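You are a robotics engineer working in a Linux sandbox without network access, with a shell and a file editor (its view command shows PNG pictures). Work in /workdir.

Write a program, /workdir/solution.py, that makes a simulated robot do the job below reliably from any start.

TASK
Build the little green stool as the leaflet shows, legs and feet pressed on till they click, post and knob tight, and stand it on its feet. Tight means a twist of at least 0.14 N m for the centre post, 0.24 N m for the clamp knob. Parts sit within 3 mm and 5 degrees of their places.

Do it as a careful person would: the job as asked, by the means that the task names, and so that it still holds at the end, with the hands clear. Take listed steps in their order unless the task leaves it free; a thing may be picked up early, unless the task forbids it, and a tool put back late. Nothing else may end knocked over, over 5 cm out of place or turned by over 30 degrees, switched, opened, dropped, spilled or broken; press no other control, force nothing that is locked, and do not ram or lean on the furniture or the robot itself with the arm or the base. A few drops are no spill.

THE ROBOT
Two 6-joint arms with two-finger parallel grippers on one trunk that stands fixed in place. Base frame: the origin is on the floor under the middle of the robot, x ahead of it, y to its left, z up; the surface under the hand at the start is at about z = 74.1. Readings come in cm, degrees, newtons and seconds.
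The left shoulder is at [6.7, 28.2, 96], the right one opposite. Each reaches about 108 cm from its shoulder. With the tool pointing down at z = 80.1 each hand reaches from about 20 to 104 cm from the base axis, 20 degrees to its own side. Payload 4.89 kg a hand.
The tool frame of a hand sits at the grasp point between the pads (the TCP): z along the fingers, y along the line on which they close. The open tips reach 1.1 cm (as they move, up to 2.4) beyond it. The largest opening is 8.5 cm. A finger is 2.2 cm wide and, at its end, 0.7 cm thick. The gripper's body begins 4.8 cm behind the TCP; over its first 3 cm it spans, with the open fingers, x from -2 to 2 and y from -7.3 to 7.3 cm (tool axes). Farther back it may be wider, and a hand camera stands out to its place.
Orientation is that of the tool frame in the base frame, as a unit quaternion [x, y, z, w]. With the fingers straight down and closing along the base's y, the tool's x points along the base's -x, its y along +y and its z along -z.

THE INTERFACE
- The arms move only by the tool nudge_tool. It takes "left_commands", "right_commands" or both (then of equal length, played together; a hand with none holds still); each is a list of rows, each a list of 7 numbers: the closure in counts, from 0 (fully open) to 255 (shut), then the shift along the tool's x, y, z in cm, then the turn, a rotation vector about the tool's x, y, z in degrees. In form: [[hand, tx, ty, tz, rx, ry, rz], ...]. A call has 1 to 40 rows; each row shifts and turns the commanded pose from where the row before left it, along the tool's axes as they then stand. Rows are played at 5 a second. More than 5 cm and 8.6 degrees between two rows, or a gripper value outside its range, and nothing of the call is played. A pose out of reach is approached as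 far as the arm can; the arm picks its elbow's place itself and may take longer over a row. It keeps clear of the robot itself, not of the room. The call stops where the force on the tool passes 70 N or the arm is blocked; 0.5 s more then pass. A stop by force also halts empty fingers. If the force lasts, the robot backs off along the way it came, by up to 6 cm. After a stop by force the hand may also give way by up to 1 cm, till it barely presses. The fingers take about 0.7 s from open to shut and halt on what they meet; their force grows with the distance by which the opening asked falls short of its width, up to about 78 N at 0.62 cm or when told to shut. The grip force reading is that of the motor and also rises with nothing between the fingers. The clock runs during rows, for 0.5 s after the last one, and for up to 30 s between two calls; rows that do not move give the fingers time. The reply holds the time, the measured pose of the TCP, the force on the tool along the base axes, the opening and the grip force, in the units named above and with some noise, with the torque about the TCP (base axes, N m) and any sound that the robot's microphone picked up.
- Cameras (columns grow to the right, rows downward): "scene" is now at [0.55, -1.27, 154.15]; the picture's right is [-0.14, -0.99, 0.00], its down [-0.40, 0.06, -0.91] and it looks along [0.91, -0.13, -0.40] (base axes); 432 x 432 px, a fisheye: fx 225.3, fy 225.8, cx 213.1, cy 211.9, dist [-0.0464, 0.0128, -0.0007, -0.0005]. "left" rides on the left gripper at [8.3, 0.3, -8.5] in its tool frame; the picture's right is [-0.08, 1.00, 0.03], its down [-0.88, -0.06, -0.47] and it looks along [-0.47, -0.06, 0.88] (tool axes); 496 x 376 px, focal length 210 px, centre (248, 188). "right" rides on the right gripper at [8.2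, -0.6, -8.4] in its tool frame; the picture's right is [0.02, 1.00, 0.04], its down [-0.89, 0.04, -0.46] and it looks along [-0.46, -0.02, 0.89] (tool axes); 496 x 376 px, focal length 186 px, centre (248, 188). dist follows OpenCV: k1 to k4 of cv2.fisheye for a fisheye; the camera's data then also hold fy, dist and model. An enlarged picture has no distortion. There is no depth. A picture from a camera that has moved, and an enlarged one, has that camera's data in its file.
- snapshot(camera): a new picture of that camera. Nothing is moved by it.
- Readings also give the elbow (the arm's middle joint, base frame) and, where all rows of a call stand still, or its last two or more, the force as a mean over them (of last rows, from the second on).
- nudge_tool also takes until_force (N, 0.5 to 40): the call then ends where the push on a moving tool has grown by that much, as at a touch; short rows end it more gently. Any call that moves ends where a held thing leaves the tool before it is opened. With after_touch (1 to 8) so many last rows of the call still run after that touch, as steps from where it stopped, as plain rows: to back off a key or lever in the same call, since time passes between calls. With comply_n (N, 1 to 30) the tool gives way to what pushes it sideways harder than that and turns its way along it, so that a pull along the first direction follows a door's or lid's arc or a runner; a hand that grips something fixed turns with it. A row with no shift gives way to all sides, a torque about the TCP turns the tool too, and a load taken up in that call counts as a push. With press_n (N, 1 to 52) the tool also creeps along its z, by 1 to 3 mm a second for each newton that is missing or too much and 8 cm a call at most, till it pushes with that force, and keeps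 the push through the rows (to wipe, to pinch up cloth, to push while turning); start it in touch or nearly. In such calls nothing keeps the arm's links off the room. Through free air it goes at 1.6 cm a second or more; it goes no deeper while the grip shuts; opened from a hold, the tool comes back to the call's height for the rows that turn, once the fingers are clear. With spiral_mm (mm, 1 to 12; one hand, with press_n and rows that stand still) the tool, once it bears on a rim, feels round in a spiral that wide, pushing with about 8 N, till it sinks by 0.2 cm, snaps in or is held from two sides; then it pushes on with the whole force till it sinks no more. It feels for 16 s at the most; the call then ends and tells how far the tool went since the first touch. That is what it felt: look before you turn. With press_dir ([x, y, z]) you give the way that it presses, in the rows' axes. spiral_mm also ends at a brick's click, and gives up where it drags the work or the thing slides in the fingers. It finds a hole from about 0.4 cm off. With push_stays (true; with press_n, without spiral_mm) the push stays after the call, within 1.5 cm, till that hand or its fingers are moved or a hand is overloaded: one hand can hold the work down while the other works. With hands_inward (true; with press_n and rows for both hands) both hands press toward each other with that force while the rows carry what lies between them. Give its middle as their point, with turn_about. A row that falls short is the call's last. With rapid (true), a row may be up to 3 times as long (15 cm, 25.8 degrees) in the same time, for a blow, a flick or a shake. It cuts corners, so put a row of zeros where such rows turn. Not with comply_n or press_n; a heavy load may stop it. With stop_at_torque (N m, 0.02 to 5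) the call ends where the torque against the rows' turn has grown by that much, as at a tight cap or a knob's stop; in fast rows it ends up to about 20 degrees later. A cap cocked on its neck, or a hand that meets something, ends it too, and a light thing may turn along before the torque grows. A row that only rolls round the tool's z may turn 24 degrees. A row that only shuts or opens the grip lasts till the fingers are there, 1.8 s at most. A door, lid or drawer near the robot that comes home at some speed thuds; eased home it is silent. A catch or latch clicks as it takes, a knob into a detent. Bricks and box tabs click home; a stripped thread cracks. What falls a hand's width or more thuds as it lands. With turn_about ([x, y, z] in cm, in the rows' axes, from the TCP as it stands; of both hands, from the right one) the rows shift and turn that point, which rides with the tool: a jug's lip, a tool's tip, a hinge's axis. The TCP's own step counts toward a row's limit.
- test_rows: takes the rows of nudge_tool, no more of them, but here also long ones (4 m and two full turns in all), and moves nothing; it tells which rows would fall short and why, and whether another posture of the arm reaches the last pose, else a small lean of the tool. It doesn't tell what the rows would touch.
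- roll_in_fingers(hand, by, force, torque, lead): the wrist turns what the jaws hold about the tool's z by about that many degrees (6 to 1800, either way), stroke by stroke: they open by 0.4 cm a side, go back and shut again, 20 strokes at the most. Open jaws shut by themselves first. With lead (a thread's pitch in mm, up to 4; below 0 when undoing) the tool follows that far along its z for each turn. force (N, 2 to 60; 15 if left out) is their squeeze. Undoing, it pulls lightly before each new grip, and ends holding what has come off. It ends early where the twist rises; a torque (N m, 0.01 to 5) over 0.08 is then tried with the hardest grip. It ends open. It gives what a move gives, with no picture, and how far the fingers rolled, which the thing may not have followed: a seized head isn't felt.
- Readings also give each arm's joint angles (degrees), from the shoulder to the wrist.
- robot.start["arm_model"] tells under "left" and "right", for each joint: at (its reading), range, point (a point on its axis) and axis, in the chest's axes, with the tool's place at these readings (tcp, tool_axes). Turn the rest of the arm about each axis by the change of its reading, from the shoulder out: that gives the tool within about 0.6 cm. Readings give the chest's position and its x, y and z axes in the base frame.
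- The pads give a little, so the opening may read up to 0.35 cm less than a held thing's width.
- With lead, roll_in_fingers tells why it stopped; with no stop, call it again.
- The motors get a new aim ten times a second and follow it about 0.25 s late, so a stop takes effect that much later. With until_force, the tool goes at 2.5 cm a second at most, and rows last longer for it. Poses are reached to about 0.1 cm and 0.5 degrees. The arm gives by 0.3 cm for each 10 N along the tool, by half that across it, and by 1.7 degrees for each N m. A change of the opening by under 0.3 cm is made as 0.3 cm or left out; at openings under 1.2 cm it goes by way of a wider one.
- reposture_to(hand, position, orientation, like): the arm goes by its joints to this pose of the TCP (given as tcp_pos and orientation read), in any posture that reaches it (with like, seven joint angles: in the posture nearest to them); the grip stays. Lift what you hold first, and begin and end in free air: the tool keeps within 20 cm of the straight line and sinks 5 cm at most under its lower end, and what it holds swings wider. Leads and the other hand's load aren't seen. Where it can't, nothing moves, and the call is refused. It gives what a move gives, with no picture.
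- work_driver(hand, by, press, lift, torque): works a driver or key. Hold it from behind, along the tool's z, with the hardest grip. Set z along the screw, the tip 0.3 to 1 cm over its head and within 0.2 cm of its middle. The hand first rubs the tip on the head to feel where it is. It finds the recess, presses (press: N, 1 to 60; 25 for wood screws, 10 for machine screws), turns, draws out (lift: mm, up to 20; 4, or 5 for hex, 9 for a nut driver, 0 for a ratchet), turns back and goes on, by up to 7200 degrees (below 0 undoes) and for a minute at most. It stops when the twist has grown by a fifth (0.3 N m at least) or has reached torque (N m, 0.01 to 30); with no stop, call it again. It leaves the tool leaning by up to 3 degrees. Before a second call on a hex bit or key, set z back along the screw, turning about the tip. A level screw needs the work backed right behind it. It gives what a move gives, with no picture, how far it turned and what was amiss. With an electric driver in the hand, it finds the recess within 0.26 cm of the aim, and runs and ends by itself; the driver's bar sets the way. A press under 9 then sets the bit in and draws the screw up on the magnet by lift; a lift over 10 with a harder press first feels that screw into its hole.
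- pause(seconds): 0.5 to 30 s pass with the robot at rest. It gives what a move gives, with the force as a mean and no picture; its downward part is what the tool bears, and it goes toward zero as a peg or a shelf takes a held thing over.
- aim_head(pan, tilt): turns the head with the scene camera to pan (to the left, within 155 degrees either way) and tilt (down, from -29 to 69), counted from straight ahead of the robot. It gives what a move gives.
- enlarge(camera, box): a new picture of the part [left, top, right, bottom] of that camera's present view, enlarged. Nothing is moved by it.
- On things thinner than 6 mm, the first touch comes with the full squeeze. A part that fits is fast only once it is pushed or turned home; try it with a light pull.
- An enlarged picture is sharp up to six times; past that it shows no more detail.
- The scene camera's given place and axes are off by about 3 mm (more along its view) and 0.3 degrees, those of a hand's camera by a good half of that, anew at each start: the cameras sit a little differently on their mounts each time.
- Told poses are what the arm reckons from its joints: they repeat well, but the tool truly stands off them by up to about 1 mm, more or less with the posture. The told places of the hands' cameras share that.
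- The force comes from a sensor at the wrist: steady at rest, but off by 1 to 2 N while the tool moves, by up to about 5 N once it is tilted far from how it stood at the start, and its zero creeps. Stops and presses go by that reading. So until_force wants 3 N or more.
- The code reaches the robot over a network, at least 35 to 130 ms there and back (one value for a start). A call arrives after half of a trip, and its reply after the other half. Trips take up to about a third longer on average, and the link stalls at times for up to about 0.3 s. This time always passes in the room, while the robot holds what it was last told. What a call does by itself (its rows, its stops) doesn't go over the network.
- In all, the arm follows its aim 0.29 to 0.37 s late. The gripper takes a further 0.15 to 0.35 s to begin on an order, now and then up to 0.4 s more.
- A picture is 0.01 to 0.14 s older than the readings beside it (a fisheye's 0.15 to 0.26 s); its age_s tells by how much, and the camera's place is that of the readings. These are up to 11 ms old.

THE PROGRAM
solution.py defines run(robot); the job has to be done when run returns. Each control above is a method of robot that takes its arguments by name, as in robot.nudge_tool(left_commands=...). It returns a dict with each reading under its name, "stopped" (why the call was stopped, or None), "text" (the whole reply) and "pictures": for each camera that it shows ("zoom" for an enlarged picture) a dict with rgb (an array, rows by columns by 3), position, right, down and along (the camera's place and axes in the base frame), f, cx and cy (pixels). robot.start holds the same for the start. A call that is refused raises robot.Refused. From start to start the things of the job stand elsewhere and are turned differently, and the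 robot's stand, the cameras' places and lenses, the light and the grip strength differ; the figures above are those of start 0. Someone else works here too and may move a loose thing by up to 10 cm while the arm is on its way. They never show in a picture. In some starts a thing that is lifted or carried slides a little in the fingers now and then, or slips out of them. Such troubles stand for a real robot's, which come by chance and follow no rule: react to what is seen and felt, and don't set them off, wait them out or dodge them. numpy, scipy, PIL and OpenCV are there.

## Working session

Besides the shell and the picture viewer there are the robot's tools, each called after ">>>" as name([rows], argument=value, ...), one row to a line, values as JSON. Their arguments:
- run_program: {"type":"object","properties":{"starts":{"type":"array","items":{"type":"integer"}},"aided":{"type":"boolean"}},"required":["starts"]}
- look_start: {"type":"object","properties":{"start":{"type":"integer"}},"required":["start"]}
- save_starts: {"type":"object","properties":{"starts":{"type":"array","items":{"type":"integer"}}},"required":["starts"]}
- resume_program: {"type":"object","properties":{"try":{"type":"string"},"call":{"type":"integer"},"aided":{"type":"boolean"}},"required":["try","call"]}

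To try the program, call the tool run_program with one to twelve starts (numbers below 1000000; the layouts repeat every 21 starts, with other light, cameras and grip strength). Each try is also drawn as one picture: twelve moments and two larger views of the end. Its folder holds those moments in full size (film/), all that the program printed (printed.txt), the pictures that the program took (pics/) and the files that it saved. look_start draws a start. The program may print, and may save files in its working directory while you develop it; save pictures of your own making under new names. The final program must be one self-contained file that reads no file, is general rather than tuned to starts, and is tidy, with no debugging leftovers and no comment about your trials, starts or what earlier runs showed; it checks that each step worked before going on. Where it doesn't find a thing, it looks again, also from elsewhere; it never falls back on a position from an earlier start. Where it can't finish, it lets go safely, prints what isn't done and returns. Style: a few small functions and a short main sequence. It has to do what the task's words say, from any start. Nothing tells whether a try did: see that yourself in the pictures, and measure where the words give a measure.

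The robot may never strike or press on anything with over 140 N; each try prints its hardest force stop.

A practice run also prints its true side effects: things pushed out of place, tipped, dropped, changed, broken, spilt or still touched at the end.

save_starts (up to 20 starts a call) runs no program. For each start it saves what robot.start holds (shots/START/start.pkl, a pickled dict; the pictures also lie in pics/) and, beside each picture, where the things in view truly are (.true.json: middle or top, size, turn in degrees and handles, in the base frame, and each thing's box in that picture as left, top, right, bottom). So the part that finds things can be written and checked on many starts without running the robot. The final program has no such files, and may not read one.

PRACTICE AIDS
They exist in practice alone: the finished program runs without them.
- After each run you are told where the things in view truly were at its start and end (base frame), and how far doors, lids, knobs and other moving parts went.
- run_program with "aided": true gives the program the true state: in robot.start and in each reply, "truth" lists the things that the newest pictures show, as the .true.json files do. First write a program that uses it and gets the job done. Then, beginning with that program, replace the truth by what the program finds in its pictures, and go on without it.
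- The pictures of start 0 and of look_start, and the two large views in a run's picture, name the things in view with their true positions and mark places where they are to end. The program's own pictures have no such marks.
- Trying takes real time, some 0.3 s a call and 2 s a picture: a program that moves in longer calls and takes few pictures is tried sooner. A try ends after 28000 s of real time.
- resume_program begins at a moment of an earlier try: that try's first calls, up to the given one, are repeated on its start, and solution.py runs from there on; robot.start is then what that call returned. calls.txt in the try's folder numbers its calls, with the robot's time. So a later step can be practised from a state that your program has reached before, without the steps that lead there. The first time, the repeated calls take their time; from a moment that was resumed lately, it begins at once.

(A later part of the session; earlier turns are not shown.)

>>> run_program(starts=[193,194,196,198,199,200,202,203,204,205,218,237])

```text
start 193: the program ran to its end; ended at 1234 s after 697 calls; force stops 0; side effects: none; picture: runs/077_start193/film.png
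truly, at the start (base frame, cm): stool seat middle [87.9, -1.7, 74.9], turned 101.0 degrees; cross brace middle [92.9, -39.7, 74.9], turned 70.0 degrees; centre post middle [64.5, 3.9, 74.4], turned -104.0 degrees; stool leg middle [66.5, 37.6, 74.9], turned 146.0 degrees; stool leg middle [64.7, 19.8, 75.3], turned 72.0 degrees; stool leg middle [97.2, 20.7, 74.6], turned 4.0 degrees; stool leg middle [93.0, 27.3, 74.6], turned 3.0 degrees; clamp knob middle [74.9, -47.0, 74.8], turned 22.0 degrees; rubber foot middle [75.5, -24.8, 75.0], turned 55.0 degrees; rubber foot middle [72.7, -34.2, 75.0], turned 11.0 degrees; rubber foot middle [72.2, -30.0, 75.0], turned -76.0 degrees; rubber foot middle [69.0, 23.9, 74.9], turned 127.0 degrees; stool leg insert middle [77.9, 26.2, 74.6], turned -84.0 degrees
truly, at the end (base frame, cm): stool seat middle [80.4, -3.5, 86.8], turned -43.0 degrees; cross brace middle [80.4, -3.6, 79.4], turned -43.0 degrees; stool leg middle [90.6, -4.9, 80.9], turned -56.0 degrees; stool leg middle [82.5, -13.6, 80.9], turned 126.0 degrees; stool leg middle [70.2, -2.2, 80.9], turned -143.0 degrees; stool leg middle [78.2, 6.5, 80.9], turned -75.0 degrees; rubber foot middle [90.6, -4.9, 74.2], turned 4.0 degrees; rubber foot middle [82.5, -13.6, 74.2], turned -85.0 degrees; rubber foot middle [78.2, 6.5, 74.2], turned -132.0 degrees; rubber foot middle [70.2, -2.2, 74.2], turned 32.0 degrees
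Mishap: the post slipped out of the left hand.
Mishap: the foot slipped out of the left hand.
The stool is built and stands on its feet.

start 194: the program ran to its end; ended at 1185 s after 631 calls; force stops 0; side effects: none; picture: runs/077_start194/film.png
truly, at the start (base frame, cm): stool seat middle [83.2, 1.4, 75.5], turned 103.0 degrees; cross brace middle [85.8, -33.6, 75.6], turned 112.0 degrees; centre post middle [72.8, 31.9, 75.8], turned 13.0 degrees; stool leg middle [67.9, 27.2, 76.0], turned 93.0 degrees; stool leg middle [77.1, 50.7, 75.3], turned 95.0 degrees; stool leg middle [101.6, 32.4, 75.3], turned -157.0 degrees; stool leg middle [95.7, 47.1, 75.3], turned -135.0 degrees; clamp knob middle [71.0, -28.0, 75.5], turned -139.0 degrees; rubber foot middle [70.0, -20.6, 75.6], turned -100.0 degrees; rubber foot middle [71.5, -40.4, 75.6], turned 17.0 degrees; rubber foot middle [73.0, 17.9, 75.6], turned -169.0 degrees; rubber foot middle [73.1, -33.4, 75.6], turned 121.0 degrees; stool leg insert middle [78.9, 28.0, 75.3], turned -78.0 degrees; stool brace insert middle [80.2, -30.1, 74.5], turned -78.0 degrees
truly, at the end (base frame, cm): stool seat middle [78.7, 1.6, 87.2], turned -166.0 degrees; cross brace middle [78.7, 1.6, 80.0], turned 13.0 degrees; stool leg middle [85.4, 9.2, 81.5], turned -125.0 degrees; stool leg middle [69.3, 5.3, 81.5], turned 119.0 degrees; stool leg middle [72.1, -6.0, 81.5], turned 152.0 degrees; rubber foot middle [85.4, 9.2, 74.8], turned 141.0 degrees; rubber foot middle [72.1, -6.0, 74.8], turned -1.0 degrees; rubber foot middle [69.3, 5.3, 74.8], turned -16.0 degrees
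Mishap: the fingers met something beside the post.
The stool is built and stands on its feet.

start 196: the program ran to its end; ended at 1094 s after 606 calls; force stops 0; side effects: none; picture: runs/077_start196/film.png
truly, at the start (base frame, cm): stool seat middle [89.9, -11.7, 75.8], turned -147.0 degrees; cross brace middle [99.4, -50.8, 75.7], turned -118.0 degrees; centre post middle [66.1, 18.6, 76.0], turned 4.0 degrees; stool leg middle [65.5, 11.0, 76.0], turned -171.0 degrees; stool leg middle [91.3, 9.4, 75.5], turned -78.0 degrees; stool leg middle [93.5, 29.9, 75.5], turned -88.0 degrees; stool leg middle [87.3, 17.2, 81.7], turned 8.0 degrees; clamp knob middle [74.6, -52.7, 75.7], turned -67.0 degrees; rubber foot middle [79.7, -33.2, 75.9], turned 169.0 degrees; rubber foot middle [69.1, 7.4, 75.8], turned -18.0 degrees; rubber foot middle [78.0, -40.8, 75.9], turned -70.0 degrees; rubber foot middle [74.7, -46.5, 75.9], turned 102.0 degrees; stool leg insert middle [77.8, 18.4, 75.5], turned -69.0 degrees; stool brace insert middle [88.9, -46.3, 74.7], turned -105.0 degrees
truly, at the end (base frame, cm): stool seat middle [84.0, -10.5, 87.3], turned -24.0 degrees; cross brace middle [84.0, -10.5, 80.1], turned -24.0 degrees; stool leg middle [93.8, -8.5, 81.6], turned -55.0 degrees; stool leg middle [78.8, -1.9, 81.6], turned 10.0 degrees; stool leg middle [89.1, -19.0, 81.6], turned -99.0 degrees; stool leg middle [74.2, -12.4, 81.6], turned 163.0 degrees; rubber foot middle [74.2, -12.4, 75.1], turned 2.0 degrees; rubber foot middle [78.8, -1.9, 75.1], turned 175.0 degrees; rubber foot middle [93.8, -8.5, 75.1], turned -37.0 degrees; rubber foot middle [89.1, -19.0, 75.1], turned -111.0 degrees
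The stool is built and stands on its feet.

start 198: the program ran to its end; ended at 1068 s after 599 calls; force stops 0; side effects: none; picture: runs/077_start198/film.png
truly, at the start (base frame, cm): stool seat middle [81.9, -23.1, 76.2], turned -168.0 degrees; cross brace middle [83.4, -60.8, 76.3], turned -93.0 degrees; centre post middle [66.3, 17.1, 76.5], turned 40.0 degrees; stool leg middle [69.5, -3.3, 76.7], turned 167.0 degrees; stool leg middle [90.9, 0.0, 76.7], turned 130.0 degrees; stool leg middle [93.5, 10.2, 81.6], turned -3.0 degrees; stool leg middle [93.6, 17.6, 76.0], turned -57.0 degrees; clamp knob middle [65.1, -45.0, 76.1], turned -144.0 degrees; rubber foot middle [71.4, -39.1, 76.3], turned 93.0 degrees; rubber foot middle [60.1, -57.9, 76.3], turned -43.0 degrees; rubber foot middle [70.0, 7.3, 76.3], turned -24.0 degrees; rubber foot middle [57.8, -52.7, 76.0], turned 41.0 degrees; stool brace insert middle [74.7, -51.8, 75.1], turned -109.0 degrees; stool leg insert middle [76.9, 8.1, 76.0], turned -88.0 degrees
truly, at the end (base frame, cm): stool seat middle [75.8, -19.9, 88.2], turned -116.0 degrees; cross brace middle [75.8, -20.0, 80.8], turned 64.0 degrees; stool leg middle [74.1, -9.8, 82.3], turned -82.0 degrees; stool leg middle [77.5, -30.1, 82.3], turned -59.0 degrees; stool leg middle [84.8, -14.9, 82.3], turned 67.0 degrees; stool leg middle [66.8, -24.9, 82.3], turned 135.0 degrees; clamp knob middle [75.8, -19.9, 79.3], turned 61.0 degrees; rubber foot middle [84.8, -14.9, 75.5], turned -54.0 degrees; rubber foot middle [74.1, -9.8, 75.5], turned -40.0 degrees; rubber foot middle [77.5, -30.1, 75.5], turned -123.0 degrees; rubber foot middle [66.8, -24.9, 75.5], turned 155.0 degrees
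The stool is built and stands on its feet.

start 199: the program ran to its end; ended at 981 s after 579 calls; force stops 0; side effects: none; picture: runs/077_start199/film.png
truly, at the start (base frame, cm): stool seat middle [79.6, -22.9, 76.6], turned -164.0 degrees; cross brace middle [78.5, -57.7, 76.8], turned -121.0 degrees; centre post middle [74.3, 7.6, 77.0], turned -58.0 degrees; stool leg middle [74.0, 14.6, 82.6], turned -177.0 degrees; stool leg middle [94.0, -8.1, 76.3], turned -78.0 degrees; stool leg middle [88.3, 25.6, 76.3], turned -91.0 degrees; stool leg middle [101.3, 8.7, 76.3], turned 23.0 degrees; clamp knob middle [64.2, -2.0, 75.7], turned 28.0 degrees; rubber foot middle [66.8, -43.5, 76.7], turned 92.0 degrees; rubber foot middle [58.5, -61.9, 76.7], turned -55.0 degrees; rubber foot middle [59.2, -52.4, 76.7], turned 27.0 degrees; rubber foot middle [61.6, -41.1, 76.7], turned -45.0 degrees; stool brace insert middle [70.9, -55.1, 75.6], turned -107.0 degrees; stool leg insert middle [80.7, 6.9, 76.3], turned -88.0 degrees
truly, at the end (base frame, cm): stool seat middle [77.9, -20.4, 88.2], turned 173.0 degrees; cross brace middle [77.9, -20.4, 81.0], turned 173.0 degrees; stool leg middle [69.1, -25.1, 82.5], turned 79.0 degrees; stool leg middle [70.5, -13.7, 82.5], turned 19.0 degrees; stool leg middle [86.7, -15.6, 82.5], turned -48.0 degrees; rubber foot middle [69.1, -25.1, 75.9], turned 151.0 degrees; rubber foot middle [86.7, -15.6, 75.9], turned 71.0 degrees; rubber foot middle [70.5, -13.7, 75.9], turned 123.0 degrees
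The stool is built and stands on its feet.

start 200: the program ran to its end; ended at 1110 s after 624 calls; force stops 0; side effects: none; picture: runs/077_start200/film.png
truly, at the start (base frame, cm): stool seat middle [81.4, -0.5, 76.3], turned -80.0 degrees; cross brace middle [88.2, -38.2, 76.4], turned 160.0 degrees; centre post middle [69.5, 28.7, 76.6], turned 121.0 degrees; stool leg middle [69.8, 22.3, 76.8], turned -10.0 degrees; stool leg middle [70.4, 12.8, 76.0], turned -88.0 degrees; stool leg middle [101.4, 32.0, 76.0], turned -176.0 degrees; stool leg middle [105.2, 22.4, 76.0], turned -30.0 degrees; clamp knob middle [67.8, 37.4, 76.2], turned -25.0 degrees; rubber foot middle [65.7, -24.1, 76.3], turned 77.0 degrees; rubber foot middle [68.9, -42.7, 76.3], turned -175.0 degrees; rubber foot middle [68.0, -35.7, 76.3], turned -119.0 degrees; rubber foot middle [72.0, -24.9, 76.3], turned 125.0 degrees; stool leg insert middle [79.6, 29.2, 76.0], turned -85.0 degrees; stool brace insert middle [78.4, -30.2, 75.1], turned -78.0 degrees
truly, at the end (base frame, cm): stool seat middle [80.1, 2.0, 88.7], turned -13.0 degrees; cross brace middle [80.1, 1.9, 81.0], turned -13.0 degrees; stool leg middle [70.2, -2.1, 82.6], turned 103.0 degrees; stool leg middle [90.0, 6.1, 82.6], turned 12.0 degrees; stool leg middle [72.9, 9.9, 82.6], turned 148.0 degrees; rubber foot middle [70.2, -2.1, 75.6], turned 105.0 degrees; rubber foot middle [90.0, 6.1, 75.6], turned 113.0 degrees; rubber foot middle [87.3, -5.9, 75.6], turned 122.0 degrees; rubber foot middle [72.9, 9.9, 75.6], turned 98.0 degrees
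Mishap: there is no way to hand the leg over.
The stool is built and stands on its feet.

start 202: the program ran to its end; ended at 1275 s after 691 calls; force stops 0; side effects: none; picture: runs/077_start202/film.png
truly, at the start (base frame, cm): stool seat middle [87.5, -1.7, 75.1], turned -80.0 degrees; cross brace middle [94.7, -43.2, 75.2], turned 121.0 degrees; centre post middle [64.1, 30.6, 75.4], turned 161.0 degrees; stool leg middle [68.7, 37.6, 75.5], turned 45.0 degrees; stool leg middle [85.9, 12.6, 74.8], turned -90.0 degrees; stool leg middle [96.6, 24.7, 74.8], turned 100.0 degrees; stool leg middle [85.9, 22.1, 81.3], turned -61.0 degrees; clamp knob middle [69.4, 21.3, 75.0], turned 135.0 degrees; rubber foot middle [69.1, -26.3, 75.2], turned 145.0 degrees; rubber foot middle [77.4, -41.8, 75.2], turned 120.0 degrees; rubber foot middle [80.1, -29.5, 75.2], turned -5.0 degrees; rubber foot middle [71.9, -36.3, 75.2], turned -171.0 degrees; stool brace insert middle [85.7, -33.8, 74.0], turned -74.0 degrees; stool leg insert middle [76.9, 26.5, 74.8], turned -87.0 degrees
truly, at the end (base frame, cm): stool seat middle [82.0, -1.4, 87.2], turned -18.0 degrees; cross brace middle [82.0, -1.4, 79.7], turned -18.0 degrees; stool leg middle [75.8, 7.0, 81.3], turned 106.0 degrees; stool leg middle [88.3, -9.8, 81.3], turned -7.0 degrees; stool leg middle [92.1, 1.7, 81.3], turned -104.0 degrees; stool leg middle [72.0, -4.5, 81.3], turned -137.0 degrees; rubber foot middle [88.3, -9.8, 74.4], turned -127.0 degrees; rubber foot middle [92.1, 1.7, 74.4], turned -120.0 degrees; rubber foot middle [75.8, 7.0, 74.4], turned -104.0 degrees; rubber foot middle [72.0, -4.5, 74.4], turned 94.0 degrees
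Mishap: the foot slipped out of the right hand.
The stool is built and stands on its feet.

start 203: the program ran to its end; ended at 563 s after 287 calls; force stops 0; side effects: none; picture: runs/077_start203/film.png
truly, at the start (base frame, cm): stool seat middle [87.5, 9.3, 76.2], turned -126.0 degrees; cross brace middle [86.7, -23.4, 76.2], turned 94.0 degrees; centre post middle [64.1, 44.4, 76.4], turned 180.0 degrees; stool leg middle [74.2, 27.8, 76.2], turned -156.0 degrees; stool leg middle [83.0, 51.4, 82.1], turned -48.0 degrees; stool leg middle [99.1, 41.1, 75.9], turned -42.0 degrees; stool leg middle [91.7, 54.2, 75.9], turned 117.0 degrees; clamp knob middle [74.5, -8.7, 76.1], turned 56.0 degrees; rubber foot middle [74.3, -28.5, 76.3], turned 5.0 degrees; rubber foot middle [73.8, -20.7, 76.3], turned -113.0 degrees; rubber foot middle [72.9, -14.4, 76.3], turned -162.0 degrees; rubber foot middle [67.3, 30.3, 76.2], turned 93.0 degrees; stool leg insert middle [77.7, 40.5, 75.9], turned -81.0 degrees
truly, at the end (base frame, cm): stool seat middle [72.0, 7.8, 76.2], turned -90.0 degrees; cross brace middle [86.7, -23.4, 76.2], turned 94.0 degrees; centre post middle [64.1, 44.4, 76.4], turned 180.0 degrees; stool leg middle [74.2, 27.8, 76.2], turned -156.0 degrees; stool leg middle [83.0, 51.4, 82.1], turned -48.0 degrees; stool leg middle [99.1, 41.1, 75.9], turned -42.0 degrees; stool leg middle [91.7, 54.2, 75.9], turned 117.0 degrees; clamp knob middle [74.5, -8.7, 76.1], turned 56.0 degrees; rubber foot middle [74.3, -28.5, 76.3], turned 5.0 degrees; rubber foot middle [73.8, -20.7, 76.3], turned -113.0 degrees; rubber foot middle [72.9, -14.4, 76.3], turned -162.0 degrees; rubber foot middle [67.3, 30.3, 76.2], turned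 93.0 degrees; desk fan vanes middle [45.3, -75.3, 121.9], turned to 0.0 degrees (shut 0.0, open 180.0); desk fan speed dial middle [45.0, -72.5, 100.1], turned to 0.0 degrees (shut 0.0, open 120.0)
truly, parts that move: desk fan vanes turns from 0 (shut) to 180 (open) degrees: 0 at the start, 0 to 0 on the way, 0 at the end; desk fan speed dial turns from 0 (shut) to 120 (open) degrees: 0 at the start, 0 to 0 on the way, 0 at the end
Mishap: the post is no longer where it was seen.
Mishap: the right hand missed the post.
Mishap: the right hand missed the post.
Mishap: the right hand missed the post.
Mishap: the right hand missed the post.
Mishap: the right hand missed the post.
Mishap: the right hand missed the post.
Mishap: the right hand missed the post.
Mishap: the right hand missed the post.
Not done: fit a post, tighten the post, fit a leg, fit a leg, fit a leg, fit a leg, fit a brace, fit a knob, tighten the knob, fit a foot, fit a foot, fit a foot, fit a foot, stand the stool on its feet.

start 204: the program ran to its end; ended at 1102 s after 635 calls; force stops 0; side effects: none; picture: runs/077_start204/film.png
truly, at the start (base frame, cm): stool seat middle [85.7, -16.5, 75.5], turned -165.0 degrees; cross brace middle [89.8, -39.9, 75.6], turned -122.0 degrees; centre post middle [81.3, -6.7, 75.0], turned -83.0 degrees; stool leg middle [70.1, 19.4, 76.0], turned -74.0 degrees; stool leg middle [91.8, 30.8, 75.3], turned -103.0 degrees; stool leg middle [98.0, 7.1, 75.3], turned -119.0 degrees; stool leg middle [99.7, 16.5, 80.9], turned 103.0 degrees; clamp knob middle [74.0, -53.2, 75.4], turned -149.0 degrees; rubber foot middle [73.9, 12.3, 75.6], turned -16.0 degrees; rubber foot middle [72.2, -57.7, 75.6], turned -106.0 degrees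; rubber foot middle [71.8, -42.2, 75.6], turned -103.0 degrees; rubber foot middle [68.0, -43.8, 75.6], turned 0.0 degrees; stool brace insert middle [81.1, -46.5, 74.4], turned -86.0 degrees; stool leg insert middle [80.5, 13.2, 75.3], turned -85.0 degrees
truly, at the end (base frame, cm): stool seat middle [81.8, -15.8, 87.4], turned -149.0 degrees; cross brace middle [81.7, -15.9, 80.0], turned -149.0 degrees; stool leg middle [71.6, -15.2, 81.5], turned 67.0 degrees; stool leg middle [85.8, -6.5, 81.5], turned -55.0 degrees; stool leg middle [77.7, -25.2, 81.5], turned 3.0 degrees; rubber foot middle [77.7, -25.2, 74.8], turned -29.0 degrees; rubber foot middle [85.8, -6.5, 74.8], turned -176.0 degrees; rubber foot middle [71.6, -15.2, 74.8], turned -23.0 degrees
Mishap: the post is no longer where it was seen.
Mishap: the fingers met something beside the leg.
Mishap: the leg slipped out of the left hand.
The stool is built and stands on its feet.

start 205: the program ran to its end; ended at 1094 s after 624 calls; force stops 0; side effects: none; picture: runs/077_start205/film.png
truly, at the start (base frame, cm): stool seat middle [83.5, -4.9, 75.1], turned 86.0 degrees; cross brace middle [84.2, -43.9, 75.2], turned 172.0 degrees; centre post middle [77.6, 20.0, 75.3], turned 49.0 degrees; stool leg middle [74.4, 22.7, 75.6], turned 54.0 degrees; stool leg middle [76.3, 31.0, 75.6], turned 24.0 degrees; stool leg middle [100.4, 34.9, 74.8], turned -4.0 degrees; stool leg middle [101.3, 24.0, 74.8], turned -96.0 degrees; clamp knob middle [68.2, 23.8, 74.2], turned -22.0 degrees; rubber foot middle [67.3, -29.2, 75.2], turned 12.0 degrees; rubber foot middle [67.7, -47.1, 75.2], turned 93.0 degrees; rubber foot middle [69.4, -36.0, 75.2], turned 65.0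 degrees; rubber foot middle [66.7, -39.7, 75.2], turned -133.0 degrees; stool leg insert middle [83.0, 22.5, 74.8], turned -95.0 degrees; stool brace insert middle [77.2, -38.8, 74.0], turned -96.0 degrees
truly, at the end (base frame, cm): stool seat middle [81.3, -9.5, 86.8], turned 20.0 degrees; cross brace middle [81.2, -9.5, 79.5], turned -159.0 degrees; stool leg middle [71.5, -6.9, 81.0], turned 114.0 degrees; stool leg middle [75.5, -17.8, 81.0], turned 116.0 degrees; stool leg middle [87.0, -1.2, 81.0], turned -59.0 degrees; rubber foot middle [71.5, -6.9, 74.4], turned -171.0 degrees; rubber foot middle [75.5, -17.8, 74.4], turned -173.0 degrees; rubber foot middle [87.0, -1.2, 74.4], turned 53.0 degrees
The stool is built and stands on its feet.

start 218: the program ran to its end; ended at 541 s after 277 calls; force stops 0; side effects: ks post on the floor; picture: runs/077_start218/film.png
truly, at the start (base frame, cm): stool seat middle [85.9, 3.4, 75.2], turned 12.0 degrees; cross brace middle [94.7, -25.8, 75.4], turned 107.0 degrees; centre post middle [74.2, 33.3, 75.4], turned 59.0 degrees; stool leg middle [70.9, 39.5, 74.9], turned -144.0 degrees; stool leg middle [85.7, 22.3, 81.1], turned 115.0 degrees; stool leg middle [99.0, 31.3, 74.9], turned -78.0 degrees; stool leg middle [102.2, 40.8, 74.9], turned -74.0 degrees; clamp knob middle [76.1, -21.0, 75.1], turned -162.0 degrees; rubber foot middle [81.1, -28.6, 75.3], turned -168.0 degrees; rubber foot middle [82.6, -41.7, 75.3], turned 56.0 degrees; rubber foot middle [80.5, -33.9, 75.3], turned 124.0 degrees; rubber foot middle [75.8, 17.5, 75.2], turned -66.0 degrees; stool brace insert middle [90.4, -27.2, 74.1], turned -73.0 degrees; stool leg insert middle [83.9, 26.6, 74.9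], turned -73.0 degrees
truly, at the end (base frame, cm): stool seat middle [78.8, -4.7, 75.6], turned 83.0 degrees; cross brace middle [83.9, -49.0, 75.9], turned 54.0 degrees; centre post middle [62.2, 39.6, 0.7], turned 4.0 degrees; stool leg middle [64.7, 50.4, 74.9], turned 120.0 degrees; stool leg middle [80.0, 23.5, 81.1], turned 111.0 degrees; stool leg middle [99.0, 31.3, 74.9], turned -78.0 degrees; stool leg middle [102.2, 40.8, 74.9], turned -74.0 degrees; clamp knob middle [76.2, -20.9, 75.1], turned -162.0 degrees; rubber foot middle [81.3, -28.5, 75.3], turned -168.0 degrees; rubber foot middle [82.7, -41.7, 75.3], turned 56.0 degrees; rubber foot middle [80.6, -33.8, 75.3], turned 124.0 degrees; rubber foot middle [69.7, 19.9, 75.2], turned -73.0 degrees
Mishap: the post is no longer where it was seen.
Mishap: the left hand missed the post.
Mishap: the hands did not meet as planned.
Mishap: the hands did not meet as planned.
Mishap: no post is to be seen.
Mishap: there is no way to take a post.
Mishap: the left hand missed the post.
Mishap: there is no way to take a post.
Mishap: the left hand missed the post.
Not done: fit a post, tighten the post, fit a leg, fit a leg, fit a leg, fit a leg, fit a brace, fit a knob, tighten the knob, fit a foot, fit a foot, fit a foot, fit a foot, stand the stool on its feet.

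start 237: the program ran to its end; ended at 1093 s after 617 calls; force stops 0; side effects: none; picture: runs/077_start237/film.png
truly, at the start (base frame, cm): stool seat middle [83.6, -10.6, 76.5], turned -177.0 degrees; cross brace middle [94.7, -35.3, 76.6], turned -141.0 degrees; centre post middle [76.8, 22.3, 76.7], turned 52.0 degrees; stool leg middle [73.4, 30.2, 77.0], turned -85.0 degrees; stool leg middle [78.2, 8.0, 76.2], turned -94.0 degrees; stool leg middle [103.5, 19.6, 76.4], turned -41.0 degrees; stool leg middle [104.9, 10.9, 76.2], turned -45.0 degrees; clamp knob middle [75.4, -46.7, 76.4], turned 3.0 degrees; rubber foot middle [74.8, -31.1, 76.6], turned 132.0 degrees; rubber foot middle [71.5, 15.3, 76.5], turned 128.0 degrees; rubber foot middle [67.8, -29.2, 75.7], turned 73.0 degrees; rubber foot middle [70.7, -38.4, 76.2], turned 4.0 degrees; stool leg insert middle [84.7, 20.3, 76.2], turned -96.0 degrees; stool brace insert middle [85.5, -38.3, 75.4], turned -91.0 degrees
truly, at the end (base frame, cm): stool seat middle [83.0, -7.7, 88.5], turned -18.0 degrees; cross brace middle [83.0, -7.7, 81.0], turned -18.0 degrees; stool leg middle [89.2, -16.1, 82.6], turned -83.0 degrees; stool leg middle [92.9, -4.7, 82.6], turned -67.0 degrees; stool leg middle [73.1, -10.7, 82.6], turned 70.0 degrees; stool leg middle [76.8, 0.6, 82.6], turned -82.0 degrees; rubber foot middle [89.2, -16.1, 75.7], turned -141.0 degrees; rubber foot middle [73.1, -10.7, 75.7], turned 48.0 degrees; rubber foot middle [76.8, 0.6, 75.7], turned 123.0 degrees; rubber foot middle [92.9, -4.7, 75.7], turned -91.0 degrees
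The stool is built and stands on its feet.
```

```bash
cd /workdir && ls runs/077_start203 runs/077_start203/pics | head -80 && cat runs/077_start203/printed.txt && cat runs/077_start218/printed.txt
```

```text
runs/077_start203:
calls.txt
film
film.png
pics
printed.txt
solution.py

runs/077_start203/pics:
000_left.json
000_left.png
000_right.json
000_right.png
000_scene.json
000_scene.png
002_scene.json
002_scene.png
003_left.json
003_left.png
004_right.json
004_right.png
006_zoom.json
006_zoom.png
007_zoom.json
007_zoom.png
010_left.json
010_left.png
011_right.json
011_right.png
015_left.json
015_left.png
017_left.json
017_left.png
021_right.json
021_right.png
024_right.json
024_right.png
026_right.json
026_right.png
029_zoom.json
029_zoom.png
030_zoom.json
030_zoom.png
032_left.json
032_left.png
033_right.json
033_right.png
040_left.json
040_left.png
041_zoom.json
041_zoom.png
044_zoom.json
044_zoom.png
045_zoom.json
045_zoom.png
047_left.json
047_left.png
048_right.json
048_right.png
052_zoom.json
052_zoom.png
054_zoom.json
054_zoom.png
072_zoom.json
072_zoom.png
074_zoom.json
074_zoom.png
079_zoom.json
079_zoom.png
080_zoom.json
080_zoom.png
082_left.json
082_left.png
083_right.json
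083_right.png
087_zoom.json
087_zoom.png
090_zoom.json
090_zoom.png
094_zoom.json
Mishap: the post is no longer where it was seen.
Mishap: the right hand missed the post.
Mishap: the right hand missed the post.
Mishap: the right hand missed the post.
Mishap: the right hand missed the post.
Mishap: the right hand missed the post.
Mishap: the right hand missed the post.
Mishap: the right hand missed the post.
Mishap: the right hand missed the post.
Not done: fit a post, tighten the post, fit a leg, fit a leg, fit a leg, fit a leg, fit a brace, fit a knob, tighten the knob, fit a foot, fit a foot, fit a foot, fit a foot, stand the stool on its feet.
Mishap: the post is no longer where it was seen.
Mishap: the left hand missed the post.
Mishap: the hands did not meet as planned.
Mishap: the hands did not meet as planned.
Mishap: no post is to be seen.
Mishap: there is no way to take a post.
Mishap: the left hand missed the post.
Mishap: there is no way to take a post.
Mishap: the left hand missed the post.
Not done: fit a post, tighten the post, fit a leg, fit a leg, fit a leg, fit a leg, fit a brace, fit a knob, tighten the knob, fit a foot, fit a foot, fit a foot, fit a foot, stand the stool on its feet.
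```

```bash
cd /workdir && cat src/50_survey.py src/55_stray.py
```

```text
# ---------------------------------------------------------------- finding things

CELL = 1 / 3
GRID = np.stack(np.meshgrid(np.arange(48, 124, CELL), np.arange(-84, 72, CELL)), axis=-1)
LYING = turn(Y, 90)
# The ways in which each kind may rest: its axes, the height of its middle over the table,
# the heights at which its colour shows, and the turns about the vertical to be tried.
RESTING = dict(
    seat=[(np.eye(3), 1.83, [1.8], range(0, 180, 6))],
    block=[(np.eye(3), 1.55, [3.1], range(-40, 41, 5))],
    brace=[(np.eye(3), h, [h + 0.3], range(0, 180, 4)) for h in (1.0, 2.2)],
    leg=[(LYING, 1.9, [1.9], range(0, 180, 9))]
    + [(np.eye(3), h, [h - 3, h, h + 3, h + 5.5], [0]) for h in (7.6, 10.3)],
    post=[(LYING, 1.7, [1.7], range(0, 180, 15)), (np.eye(3), 3.8, [2, 4, 6], [0])],
    knob=[(np.eye(3), 1.4, [1.7], [0]), (LYING, 2.1, [2.1], range(0, 180, 30))],
    foot=[(np.eye(3), 1.6, [1.9], [0]), (LYING, 2.1, [2.1], range(0, 180, 30))])
TURNED_OVER = [(turn(X, 95.5), 9.0, [4, 9, 14], range(0, 360, 7)), (turn(Y, 95.5), 11.5, [4, 11, 18], range(0, 360, 7)),
               (turn(X, 180), 13.7, [14.5], range(0, 180, 6))]
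ON_TABLE = (1.5, 1.5, 0.02, 0, 0, 5)


def ramp(value, low, high):
    return np.clip((value - low) / (high - low), 0, 1)


def likeness(colour, tint):
    """From 0 to 1, how well log colours, taken against the table's, match a part's."""
    red, green, blue = np.moveaxis(colour, -1, 0)
    if tint is WHITE:
        return np.minimum(ramp(blue - red, 0.1, 0.28), ramp(green, -0.25, 0.1))
    if tint is BLACK:
        return np.minimum(ramp(blue - red, 0.15, 0.33), ramp(-green, 0.1, 0.45))
    if tint is DARK:  # A hole is darker than what is round it, but not always than the table.
        return ramp(cv2.morphologyEx(colour @ tint, cv2.MORPH_TOPHAT, np.ones((31, 31))), 0.3, 0.8)
    return ramp(colour @ tint, 0.4, 0.7)


def footprint(bodies, corner=GRID[0, 0], shape=GRID.shape[:2]):
    mask = np.zeros(shape, 'f4')
    for body in bodies:
        cv2.fillConvexPoly(mask, cv2.convexHull(np.int32((body[:, :2] - corner) / CELL * 8)), 1, shift=3)
    return mask


def template(part):
    """Counts a colour for the part inside its footprint, and against it in a band round that."""
    half = int(np.abs(np.vstack(part.bodies())[:, :2]).max() / CELL) + 6
    inside = footprint(part.bodies(), -half * CELL, (2 * half + 1,) * 2)
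    band = np.abs(ndimage.distance_transform_edt(1 - inside) - 3) < 1.6
    return (inside / inside.sum() - 0.7 * band / band.sum()).astype('f4')


def seat_doubt(seat):
    """How far off the seat may be as it rests on the table, in its own axes."""
    up = np.abs(np.round(seat.pose[2, :3]))
    return np.append(1.5 - 1.48 * up, 8 * up + 0.5 * (1 - up[2]))


def settled(seat, table):
    """The seat or stool, brought to rest on the table on the face that is nearest to being down."""
    up = np.round(seat.pose[2, :3] / np.abs(seat.pose[2, :3]).max() * 0.51)
    up = seat.pose[:3, :3] @ (up - 0.096 * Z * (up[2] == 0))
    level = seat.carried(pose(seat.centre, turn(np.cross(up, Z), angle(up, Z))) @ pose(-seat.centre))
    return level.carried(pose((table - np.vstack(level.solids())[:, 2].min()) * Z))


def stud_shows(post, views):
    """How strongly the views show a grey, ridged stud at the post's upper end."""
    line, total = post.point(np.outer(np.linspace(7.0, 8.7, 20), Z)), 0.0
    for view in views:
        aside = 0.7 * unit(np.cross(post.axis, post.middle - view.told[:3, 3]))
        pixels = view.project(np.array([line - aside, line, line + aside]))
        colour = np.log(view.sample(view.rgb, pixels) + 8)
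        sign = colour @ (-1, 0, 1) + 2 * np.abs(np.gradient(colour[..., 1], axis=1))
        shown = view.sample(view.clear * (1 - view.cover(post.bodies())), pixels).min(0)
        total += shown @ np.clip((sign[1] - sign[::2]).min(0), 0, 0.4)
    return total


def unevenness(cap, views):
    """How uneven the top of a knob or foot looks in each close view that faces it. Its closed end is plain."""
    spots = np.array([(x, y, 1) for x in range(-12, 13) for y in range(-12, 13) if np.hypot(x, y) < 12])
    found = []
    for view in views:
        pixels = view.project(cap.point(spots * (0.1, 0.1, LENGTH[cap.kind] - 0.05)))[None]
        faced = angle(view.told[:3, 3] - cap.middle, cap.axis) < 55
        if faced and np.ptp(pixels, axis=1).max() > 17 and view.sample(view.clear, pixels).min() > 0.9:
            shade = np.log(view.sample(view.rgb, pixels)[0].mean(1) + 8)
            found.append(np.std(shade - spots @ np.linalg.pinv(spots) @ shade))
    return found


def wrong_way_round(part, views):
    if part.kind in CAPS:
        return min(unevenness(part, views), default=0) > 0.2 or max(unevenness(part.reversed(), views), default=1) < 0.1
    return part.kind == 'post' and stud_shows(part.reversed(), views) > stud_shows(part, views)


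def refined(part, views, reach=1.2):
    """A loose part fitted to the views, whichever way round or up suits them."""
    kind = part.kind
    if kind in ('seat', 'leaflet', 'block'):
        return fit(part, views, seat_doubt(part), reach)
    doubt = (5, 5, 5) if kind == 'brace' else (8, 8, 0) if kind in RODS else (15, 15, 0)
    ways = [part, part.reversed()] if kind == 'leg' else [part]
    if kind in CAPS:
        others = [turn(Z, yaw) @ LYING for yaw in range(0, 180, 45)] if part.upright else [np.eye(3)]
        ways += [part.at(pose(part.middle, axes) @ pose(-Z * LENGTH[kind] / 2)) for axes in others]
    if kind == 'leg' and part.upright:  # Its lower end may be sunk in a hole.
        views = [copy.copy(view) for view in views]
        for view in views:
            view.hide([part.middle + lathe((2, -7.5), (2, -4.2))])
    best = max((fit(way, views, (1, 1, 1, *doubt), reach) for way in ways),
               key=lambda way: way.quality + 0.1 * way.upright)
    if wrong_way_round(best, views):
        return fit(best.reversed(), views, (1, 1, 1, *doubt), 0.5)
    return best


def gap(a, b):
    """The least distance between two parts' axes."""
    a, b = (p.point(np.outer(np.linspace(0.1, 0.9, 12), Z) * LENGTH[p.kind]) for p in (a, b))
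    return np.linalg.norm(a[:, None] - b, axis=2).min()


def teeters(leg, block):
    """Whether this is a leg that lies along the very edge of the block's base."""
    if (leg.kind, block.kind) != ('leg', 'block') or leg.upright:
        return False
    leg, base = leg.carried(inverse(block.pose)), block.scale * SOLID['block'][1][:, :2]
    inside = np.ptp(base, axis=0) / 2 - np.abs(leg.point(6 * Z)[:2] - base.mean(0))
    return -0.6 < inside.min() < 1.2 and abs(leg.axis[inside.argmin()]) < 0.5


class Survey:
    """Views of the table from several places, and the search in them."""

    def __init__(self, views, table, scale):
        self.views, self.table, self.scale, self.colours = views, table, scale, []
        for view in views:
            colour = np.log(view.rgb + 8)
            level, seen = (image[90:-75, 45:-75] for image in self.level(view, colour, 0))
            self.colours.append(colour - np.median(level[seen] if seen.any() else colour[0], axis=0))

    def level(self, view, image, height):
        """A view's image as a map of a plane above the table, and where the view sees that plane."""
        pixels = view.project(np.dstack([GRID, np.full(GRID.shape[:2], self.table + height)]))
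        return view.sample(image, pixels), view.sample(view.clear, pixels) > 0.99

    def agreed(self, images, heights):
        """A map of the least that the views' images show at these heights."""
        levels = [self.level(view, image, h) for view, image in zip(self.views, images) for h in heights]
        return np.min([np.where(seen, image, 2) for image, seen in levels], axis=0) % 2

    def guesses(self, kind, known=(), more=()):
        """Rough poses at which all views show the kind's colour in its shape, the best first."""
        images, found, scale = [likeness(colour, TINT[kind]) for colour in self.colours], [], self.scale
        tops = {part.kind: footprint(part.bodies() if part.kind == 'table' else part.solids()[:1]) for part in known}
        low = sum(cv2.erode(tops.get('table', np.ones(GRID.shape[:2])), np.ones((rows, 5))) / 2 for rows in (1, 45))
        low = low * ramp(GRID[..., 0], 122, 110) * (1 - tops.get('leaflet', 0))
        high = cv2.dilate(tops.get('block', 0) + tops.get('seat', 0 * low), np.ones((9, 9)))
        for (axes, middle, heights, yaws), (rise, allowed) in itertools.product([*RESTING[kind], *more],
                                                                                ((0, low), (2, high))):
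            if not allowed.any() or rise and middle > 7:
                continue
            shown = self.agreed(images, np.add(heights, rise))
            parts = [Part(kind, pose(axes=turn(Z, yaw) @ axes) @ pose(-Z * LENGTH[kind] / 2 * scale), scale)
                     for yaw in yaws]
            scores = np.array([cv2.filter2D(shown, -1, template(p), borderType=cv2.BORDER_CONSTANT) for p in parts])
            best = cv2.GaussianBlur(scores.max(0), (0, 0), 0.7)
            for i, j in np.argwhere((best * allowed > 0.22) & (best == ndimage.maximum_filter(best, 7))):
                part = parts[scores[:, i, j].argmax()]
                found.append((best[i, j] * min(allowed[i, j], 1),
                              part.carried(pose([*GRID[i, j], self.table + middle + rise]))))
        return sorted(found, key=lambda guess: -guess[0])

    def standing(self, spot):
        """The guess that a leg stands here, scored by how much of it has its colour in all views that see it."""
        leg, shown = Part('leg', pose(spot), self.scale), []
        for view, colour in zip(self.views, self.colours):
            pixels = view.project(leg.point(np.outer(np.arange(4.5, 14), Z)))[None]
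            green = likeness(view.sample(colour, pixels), GREEN)
            shown.append(np.where(view.sample(view.clear, pixels) > 0.99, green, 2))
        return np.mean(np.min(shown, axis=0) % 2), leg

    def sweep(self, kind, near, xs, ys, yaws, rate):
        """A flat, four-sided thing: the pose at which the steps in colour across its edges rate best."""
        corners = SHAPE[kind][0]
        sides = np.roll(corners, -1, axis=0) - corners
        edge = corners + sides * np.linspace(0.04, 0.96, 20)[:, None, None]
        inward = unit(np.roll(sides, -1, axis=0))
        pairs = np.concatenate([edge + 0.8 * inward, edge - 1.0 * inward]).reshape(-1, 3)
        places, rated = box(near[0] + np.array(xs), near[1] + np.array(ys), [self.table]), []
        for yaw in yaws:
            score = 0
            for view, colour in zip(self.views, self.colours):
                pixels = view.project(places[:, None] + pairs @ turn(Z, yaw).T)
                inner, outer = np.split(view.sample(np.dstack([colour, view.clear]), pixels), 2, axis=1)
                score += rate((inner - outer)[..., :3] * (inner[..., 3:] + outer[..., 3:] > 1.98))
            rated.append((score.max(), yaw, score.argmax()))
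        _, yaw, index = max(rated)
        return Part(kind, pose(places[index], turn(Z, yaw)), 1.0)

    def surroundings(self, centre, last=()):
        """The leaflet, the table, the flat insert and the one with holes: near the seat, or where they were last."""
        def lighter(steps):
            return np.clip(steps @ (-0.6, 0, 1.4), -0.1, 0.3).mean(1)

        def warmer(steps):
            return np.clip(steps @ (1.6, 0, -1.2), -0.2, 0.4).mean(1)

        def different(steps):
            steps = np.clip(steps @ np.array([(1, -1, 0), (0, 0.25, 0), (0, -0.7, 0.7)]).T, -0.05, 0.05)
            return np.linalg.norm(steps.mean(1), axis=1) + 0.5 * np.linalg.norm(steps, axis=2).mean(1)

        near = last[0].middle if last else centre + 20 * X
        leaflet = self.sweep('leaflet', near, range(-11, 12), range(-15, 16), range(-33, 34, 3), lighter)
        leaflet = refined(leaflet, self.views, 2.0)
        table = last[1] if last else self.sweep('table', leaflet.point(-44 * X), range(-7, 8), range(-12, 13),
                                                range(-16, 17), warmer)
        self.hide([leaflet])
        block = self.find('block', 1, [table]) or last[3:]
        side = -1 if block and block[0].middle[1] < centre[1] else 1
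        near = last[2].middle if last else table.point([20, -32 * side, 0])
        tray = self.sweep('tray', near, range(-10, 12), range(-10, 11), range(-30, 31, 4), different)
        return [leaflet, table, tray, *block]

    def hide(self, parts):
        for view in self.views:
            view.hide([body for part in parts for body in part.bodies()])

    @contextlib.contextmanager
    def without(self, parts):
        """Hides these parts for a while."""
        shown = [view.clear for view in self.views]
        self.hide(parts)
        yield
        for view, clear in zip(self.views, shown):
            view.clear = clear

    def find_seat(self, last):
        """The seat with all that is fitted to it: where it was last, or else anywhere."""
        seat = refined(last, self.views, 1.5)
        if seat.quality < 0.5:
            whole = last.due is None
            ways = [last.at(pose(guess.middle, turn(Z, yaw)) @ moved(guess.pose, -guess.middle))
                    for _, guess in self.guesses('seat', more=TURNED_OVER * whole)[:8] for yaw in (0, 180)]
            ways = [refined(way, self.views, 2.0) for way in ways if whole or way.pose[:3, 0] @ last.pose[:3, 0] > 0]
            seat = max([seat] + ways, key=lambda way: way.quality)
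        if seat.axis[2] < -0.9 and angle(fit(seat, self.views, (1, 1, 1, 4, 4, 4), 2.0).axis, -Z) > 5:
            raise Failed('the stool does not stand level')
        if seat.quality < 0.3:
            raise Failed('the seat is not to be seen')
        return seat

    def find(self, kind, count, known, hints=()):
        """Up to count things of this kind, on the table or as hinted. They are hidden from the further search."""
        if not count:
            return []
        guesses = self.guesses(kind, known)[:4 * count + 5] + [hint for hint in hints if hint[0] > 0.2]
        fitted, found = [(score, refined(part, self.views)) for score, part in guesses], []
        for score, part in sorted(fitted, key=lambda pair: -pair[0] * pair[1].quality):
            if len(found) < count and all(gap(part, other) > 1.9 for other in found):
                part = refined(part, self.views, 0.6) if found else part
                part.quality *= score
                if part.quality > 0.1:
                    found.append(part)
                    self.hide([part] * (kind != 'block'))
                    part.pose = moved(part.pose, max(self.table - np.vstack(part.solids())[:, 2].min(), 0) * Z)
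        return found

    def find_loose(self, seat, fixed, held, last):
        """The parts that are neither fitted nor held. What else has their colour is hidden from the search.

        To one camera a standing leg looks like one that lies, so the holes and where legs stood last are tried too.
        """
        spots = [leg.middle - LENGTH['leg'] / 2 * leg.scale * Z for leg in last if leg.kind == 'leg' and leg.upright]
        spots += [block.point([*hole, 0.7]) for block in fixed if block.kind == 'block' for hole in HOLES]
        found = []
        self.hide(seat.fittings())
        for kind in ('brace', 'leg', 'post', 'knob', 'foot'):
            with self.without(found + [part for part in fixed + [seat] if TINT.get(part.kind) is TINT[kind]]):
                hints = [(0.22, Part(kind, seat.place(at), self.scale)) for at in seat.vacant(kind) if kind == seat.due]
                hints += [self.standing(spot) for spot in spots if kind == 'leg']
                found += self.find(kind, len(seat.vacant(kind)) - held.count(kind), fixed + [seat], hints)
        return found


class Cloud:
    """The space on and round the seat that shows a kind's colour from all sides, for finding what fell there."""

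    STEP = 0.5

    def __init__(self, kind, views, seat, others):
        self.views, self.model = views, Part(kind, pose(-Z * LENGTH[kind] / 2 * seat.scale), seat.scale)
        self.corner = seat.pose[:3, 3] - (22, 22, 0)
        points, least, seen = self.corner + self.STEP * np.moveaxis(np.indices((88, 88, 50)), 0, -1), 1, 0
        for view, colour in zip(views, Survey(views, self.corner[2], seat.scale).colours):
            pixels, image = view.project(points.reshape(88, -1, 3)), likeness(colour, TINT[kind]) * view.clear
            view.hide([body for part in seat.fittings() for body in part.solids()])
            view.lenient = True
            least = np.minimum(least, 1 - view.sample((1 - image) * view.clear, pixels))
            seen = seen + view.sample(image, pixels)
        self.filled = (least * ramp(seen, 1.5, 2.5)).reshape(points.shape[:3])
        points, size = points[self.filled > 0], np.linalg.norm(np.ptp(np.vstack(self.model.solids()), axis=0))
        unknown = [Hulls(part.solids()).clearance(points) > (3 if part.kind in ('leaflet', 'foot') else 0.2)
                   for part in [seat] + seat.fittings() + others]
        self.filled[self.filled > 0] *= np.all(unknown, axis=0) & (Hulls(seat.solids()).clearance(points) < size)

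    def guesses(self):
        """Scores and poses at which the part's shape fills the cloud best, from a random search."""
        random, model = np.random.default_rng(0), self.model
        spread = np.abs(np.vstack(model.solids())).max(0) + 1.5
        probes = random.uniform(-spread, spread, (3000, 3))
        depth = Hulls(model.solids()).clearance(probes)
        probes = np.vstack([probes[depth < -0.1][:100], probes[np.abs(depth - 1) < 0.4][:100]])

        def scores(places, turns):
            points = places[:, :, None] + Rotation.from_quat(turns).as_matrix() @ probes.T
            cells = np.moveaxis(points - self.corner[:, None], 1, 0) / self.STEP
            return ndimage.map_coordinates(self.filled, cells, order=1) @ np.repeat([0.01, -0.007], 100)

        cells = np.argwhere(self.filled >= self.filled.max() / 2)
        places, turns = self.corner + self.STEP * random.choice(cells, 20000), unit(random.normal(size=(20000, 4)))
        best = np.argsort(-scores(places, turns))[:40]
        for size in np.geomspace(1.5, 0.1, 14):
            places, turns = (np.repeat(old[best], 50, axis=0) for old in (places, turns))
            jolts = size * random.normal(size=(2000, 7)) * (np.arange(2000)[:, None] % 50 / 50)
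            places, turns = places + jolts[:, :3], unit(turns + jolts[:, 3:] / spread.max())
            rated = scores(places, turns)
            best = rated.reshape(40, 50).argmax(1) + 50 * np.arange(40)
        return [(rated[i], model.carried(pose(places[i], Rotation.from_quat(turns[i]).as_matrix()))) for i in best]

    def find(self):
        """The part, if it is there. A leg has the seat's colour, so its edges have to show well."""
        fitted = [(score, refined(part, self.views)) for score, part in self.guesses() if score > 0.12]
        score, part = max(fitted + [(0, self.model)], key=lambda pair: pair[0] * pair[1].quality ** 2)
        least_merit, least_quality = (0.3, 0.45) if part.kind == 'leg' else (0.06, 0.33)
        if score * part.quality > least_merit and part.quality > least_quality:
            return refined(part, self.views, 0.6)
        return None
```

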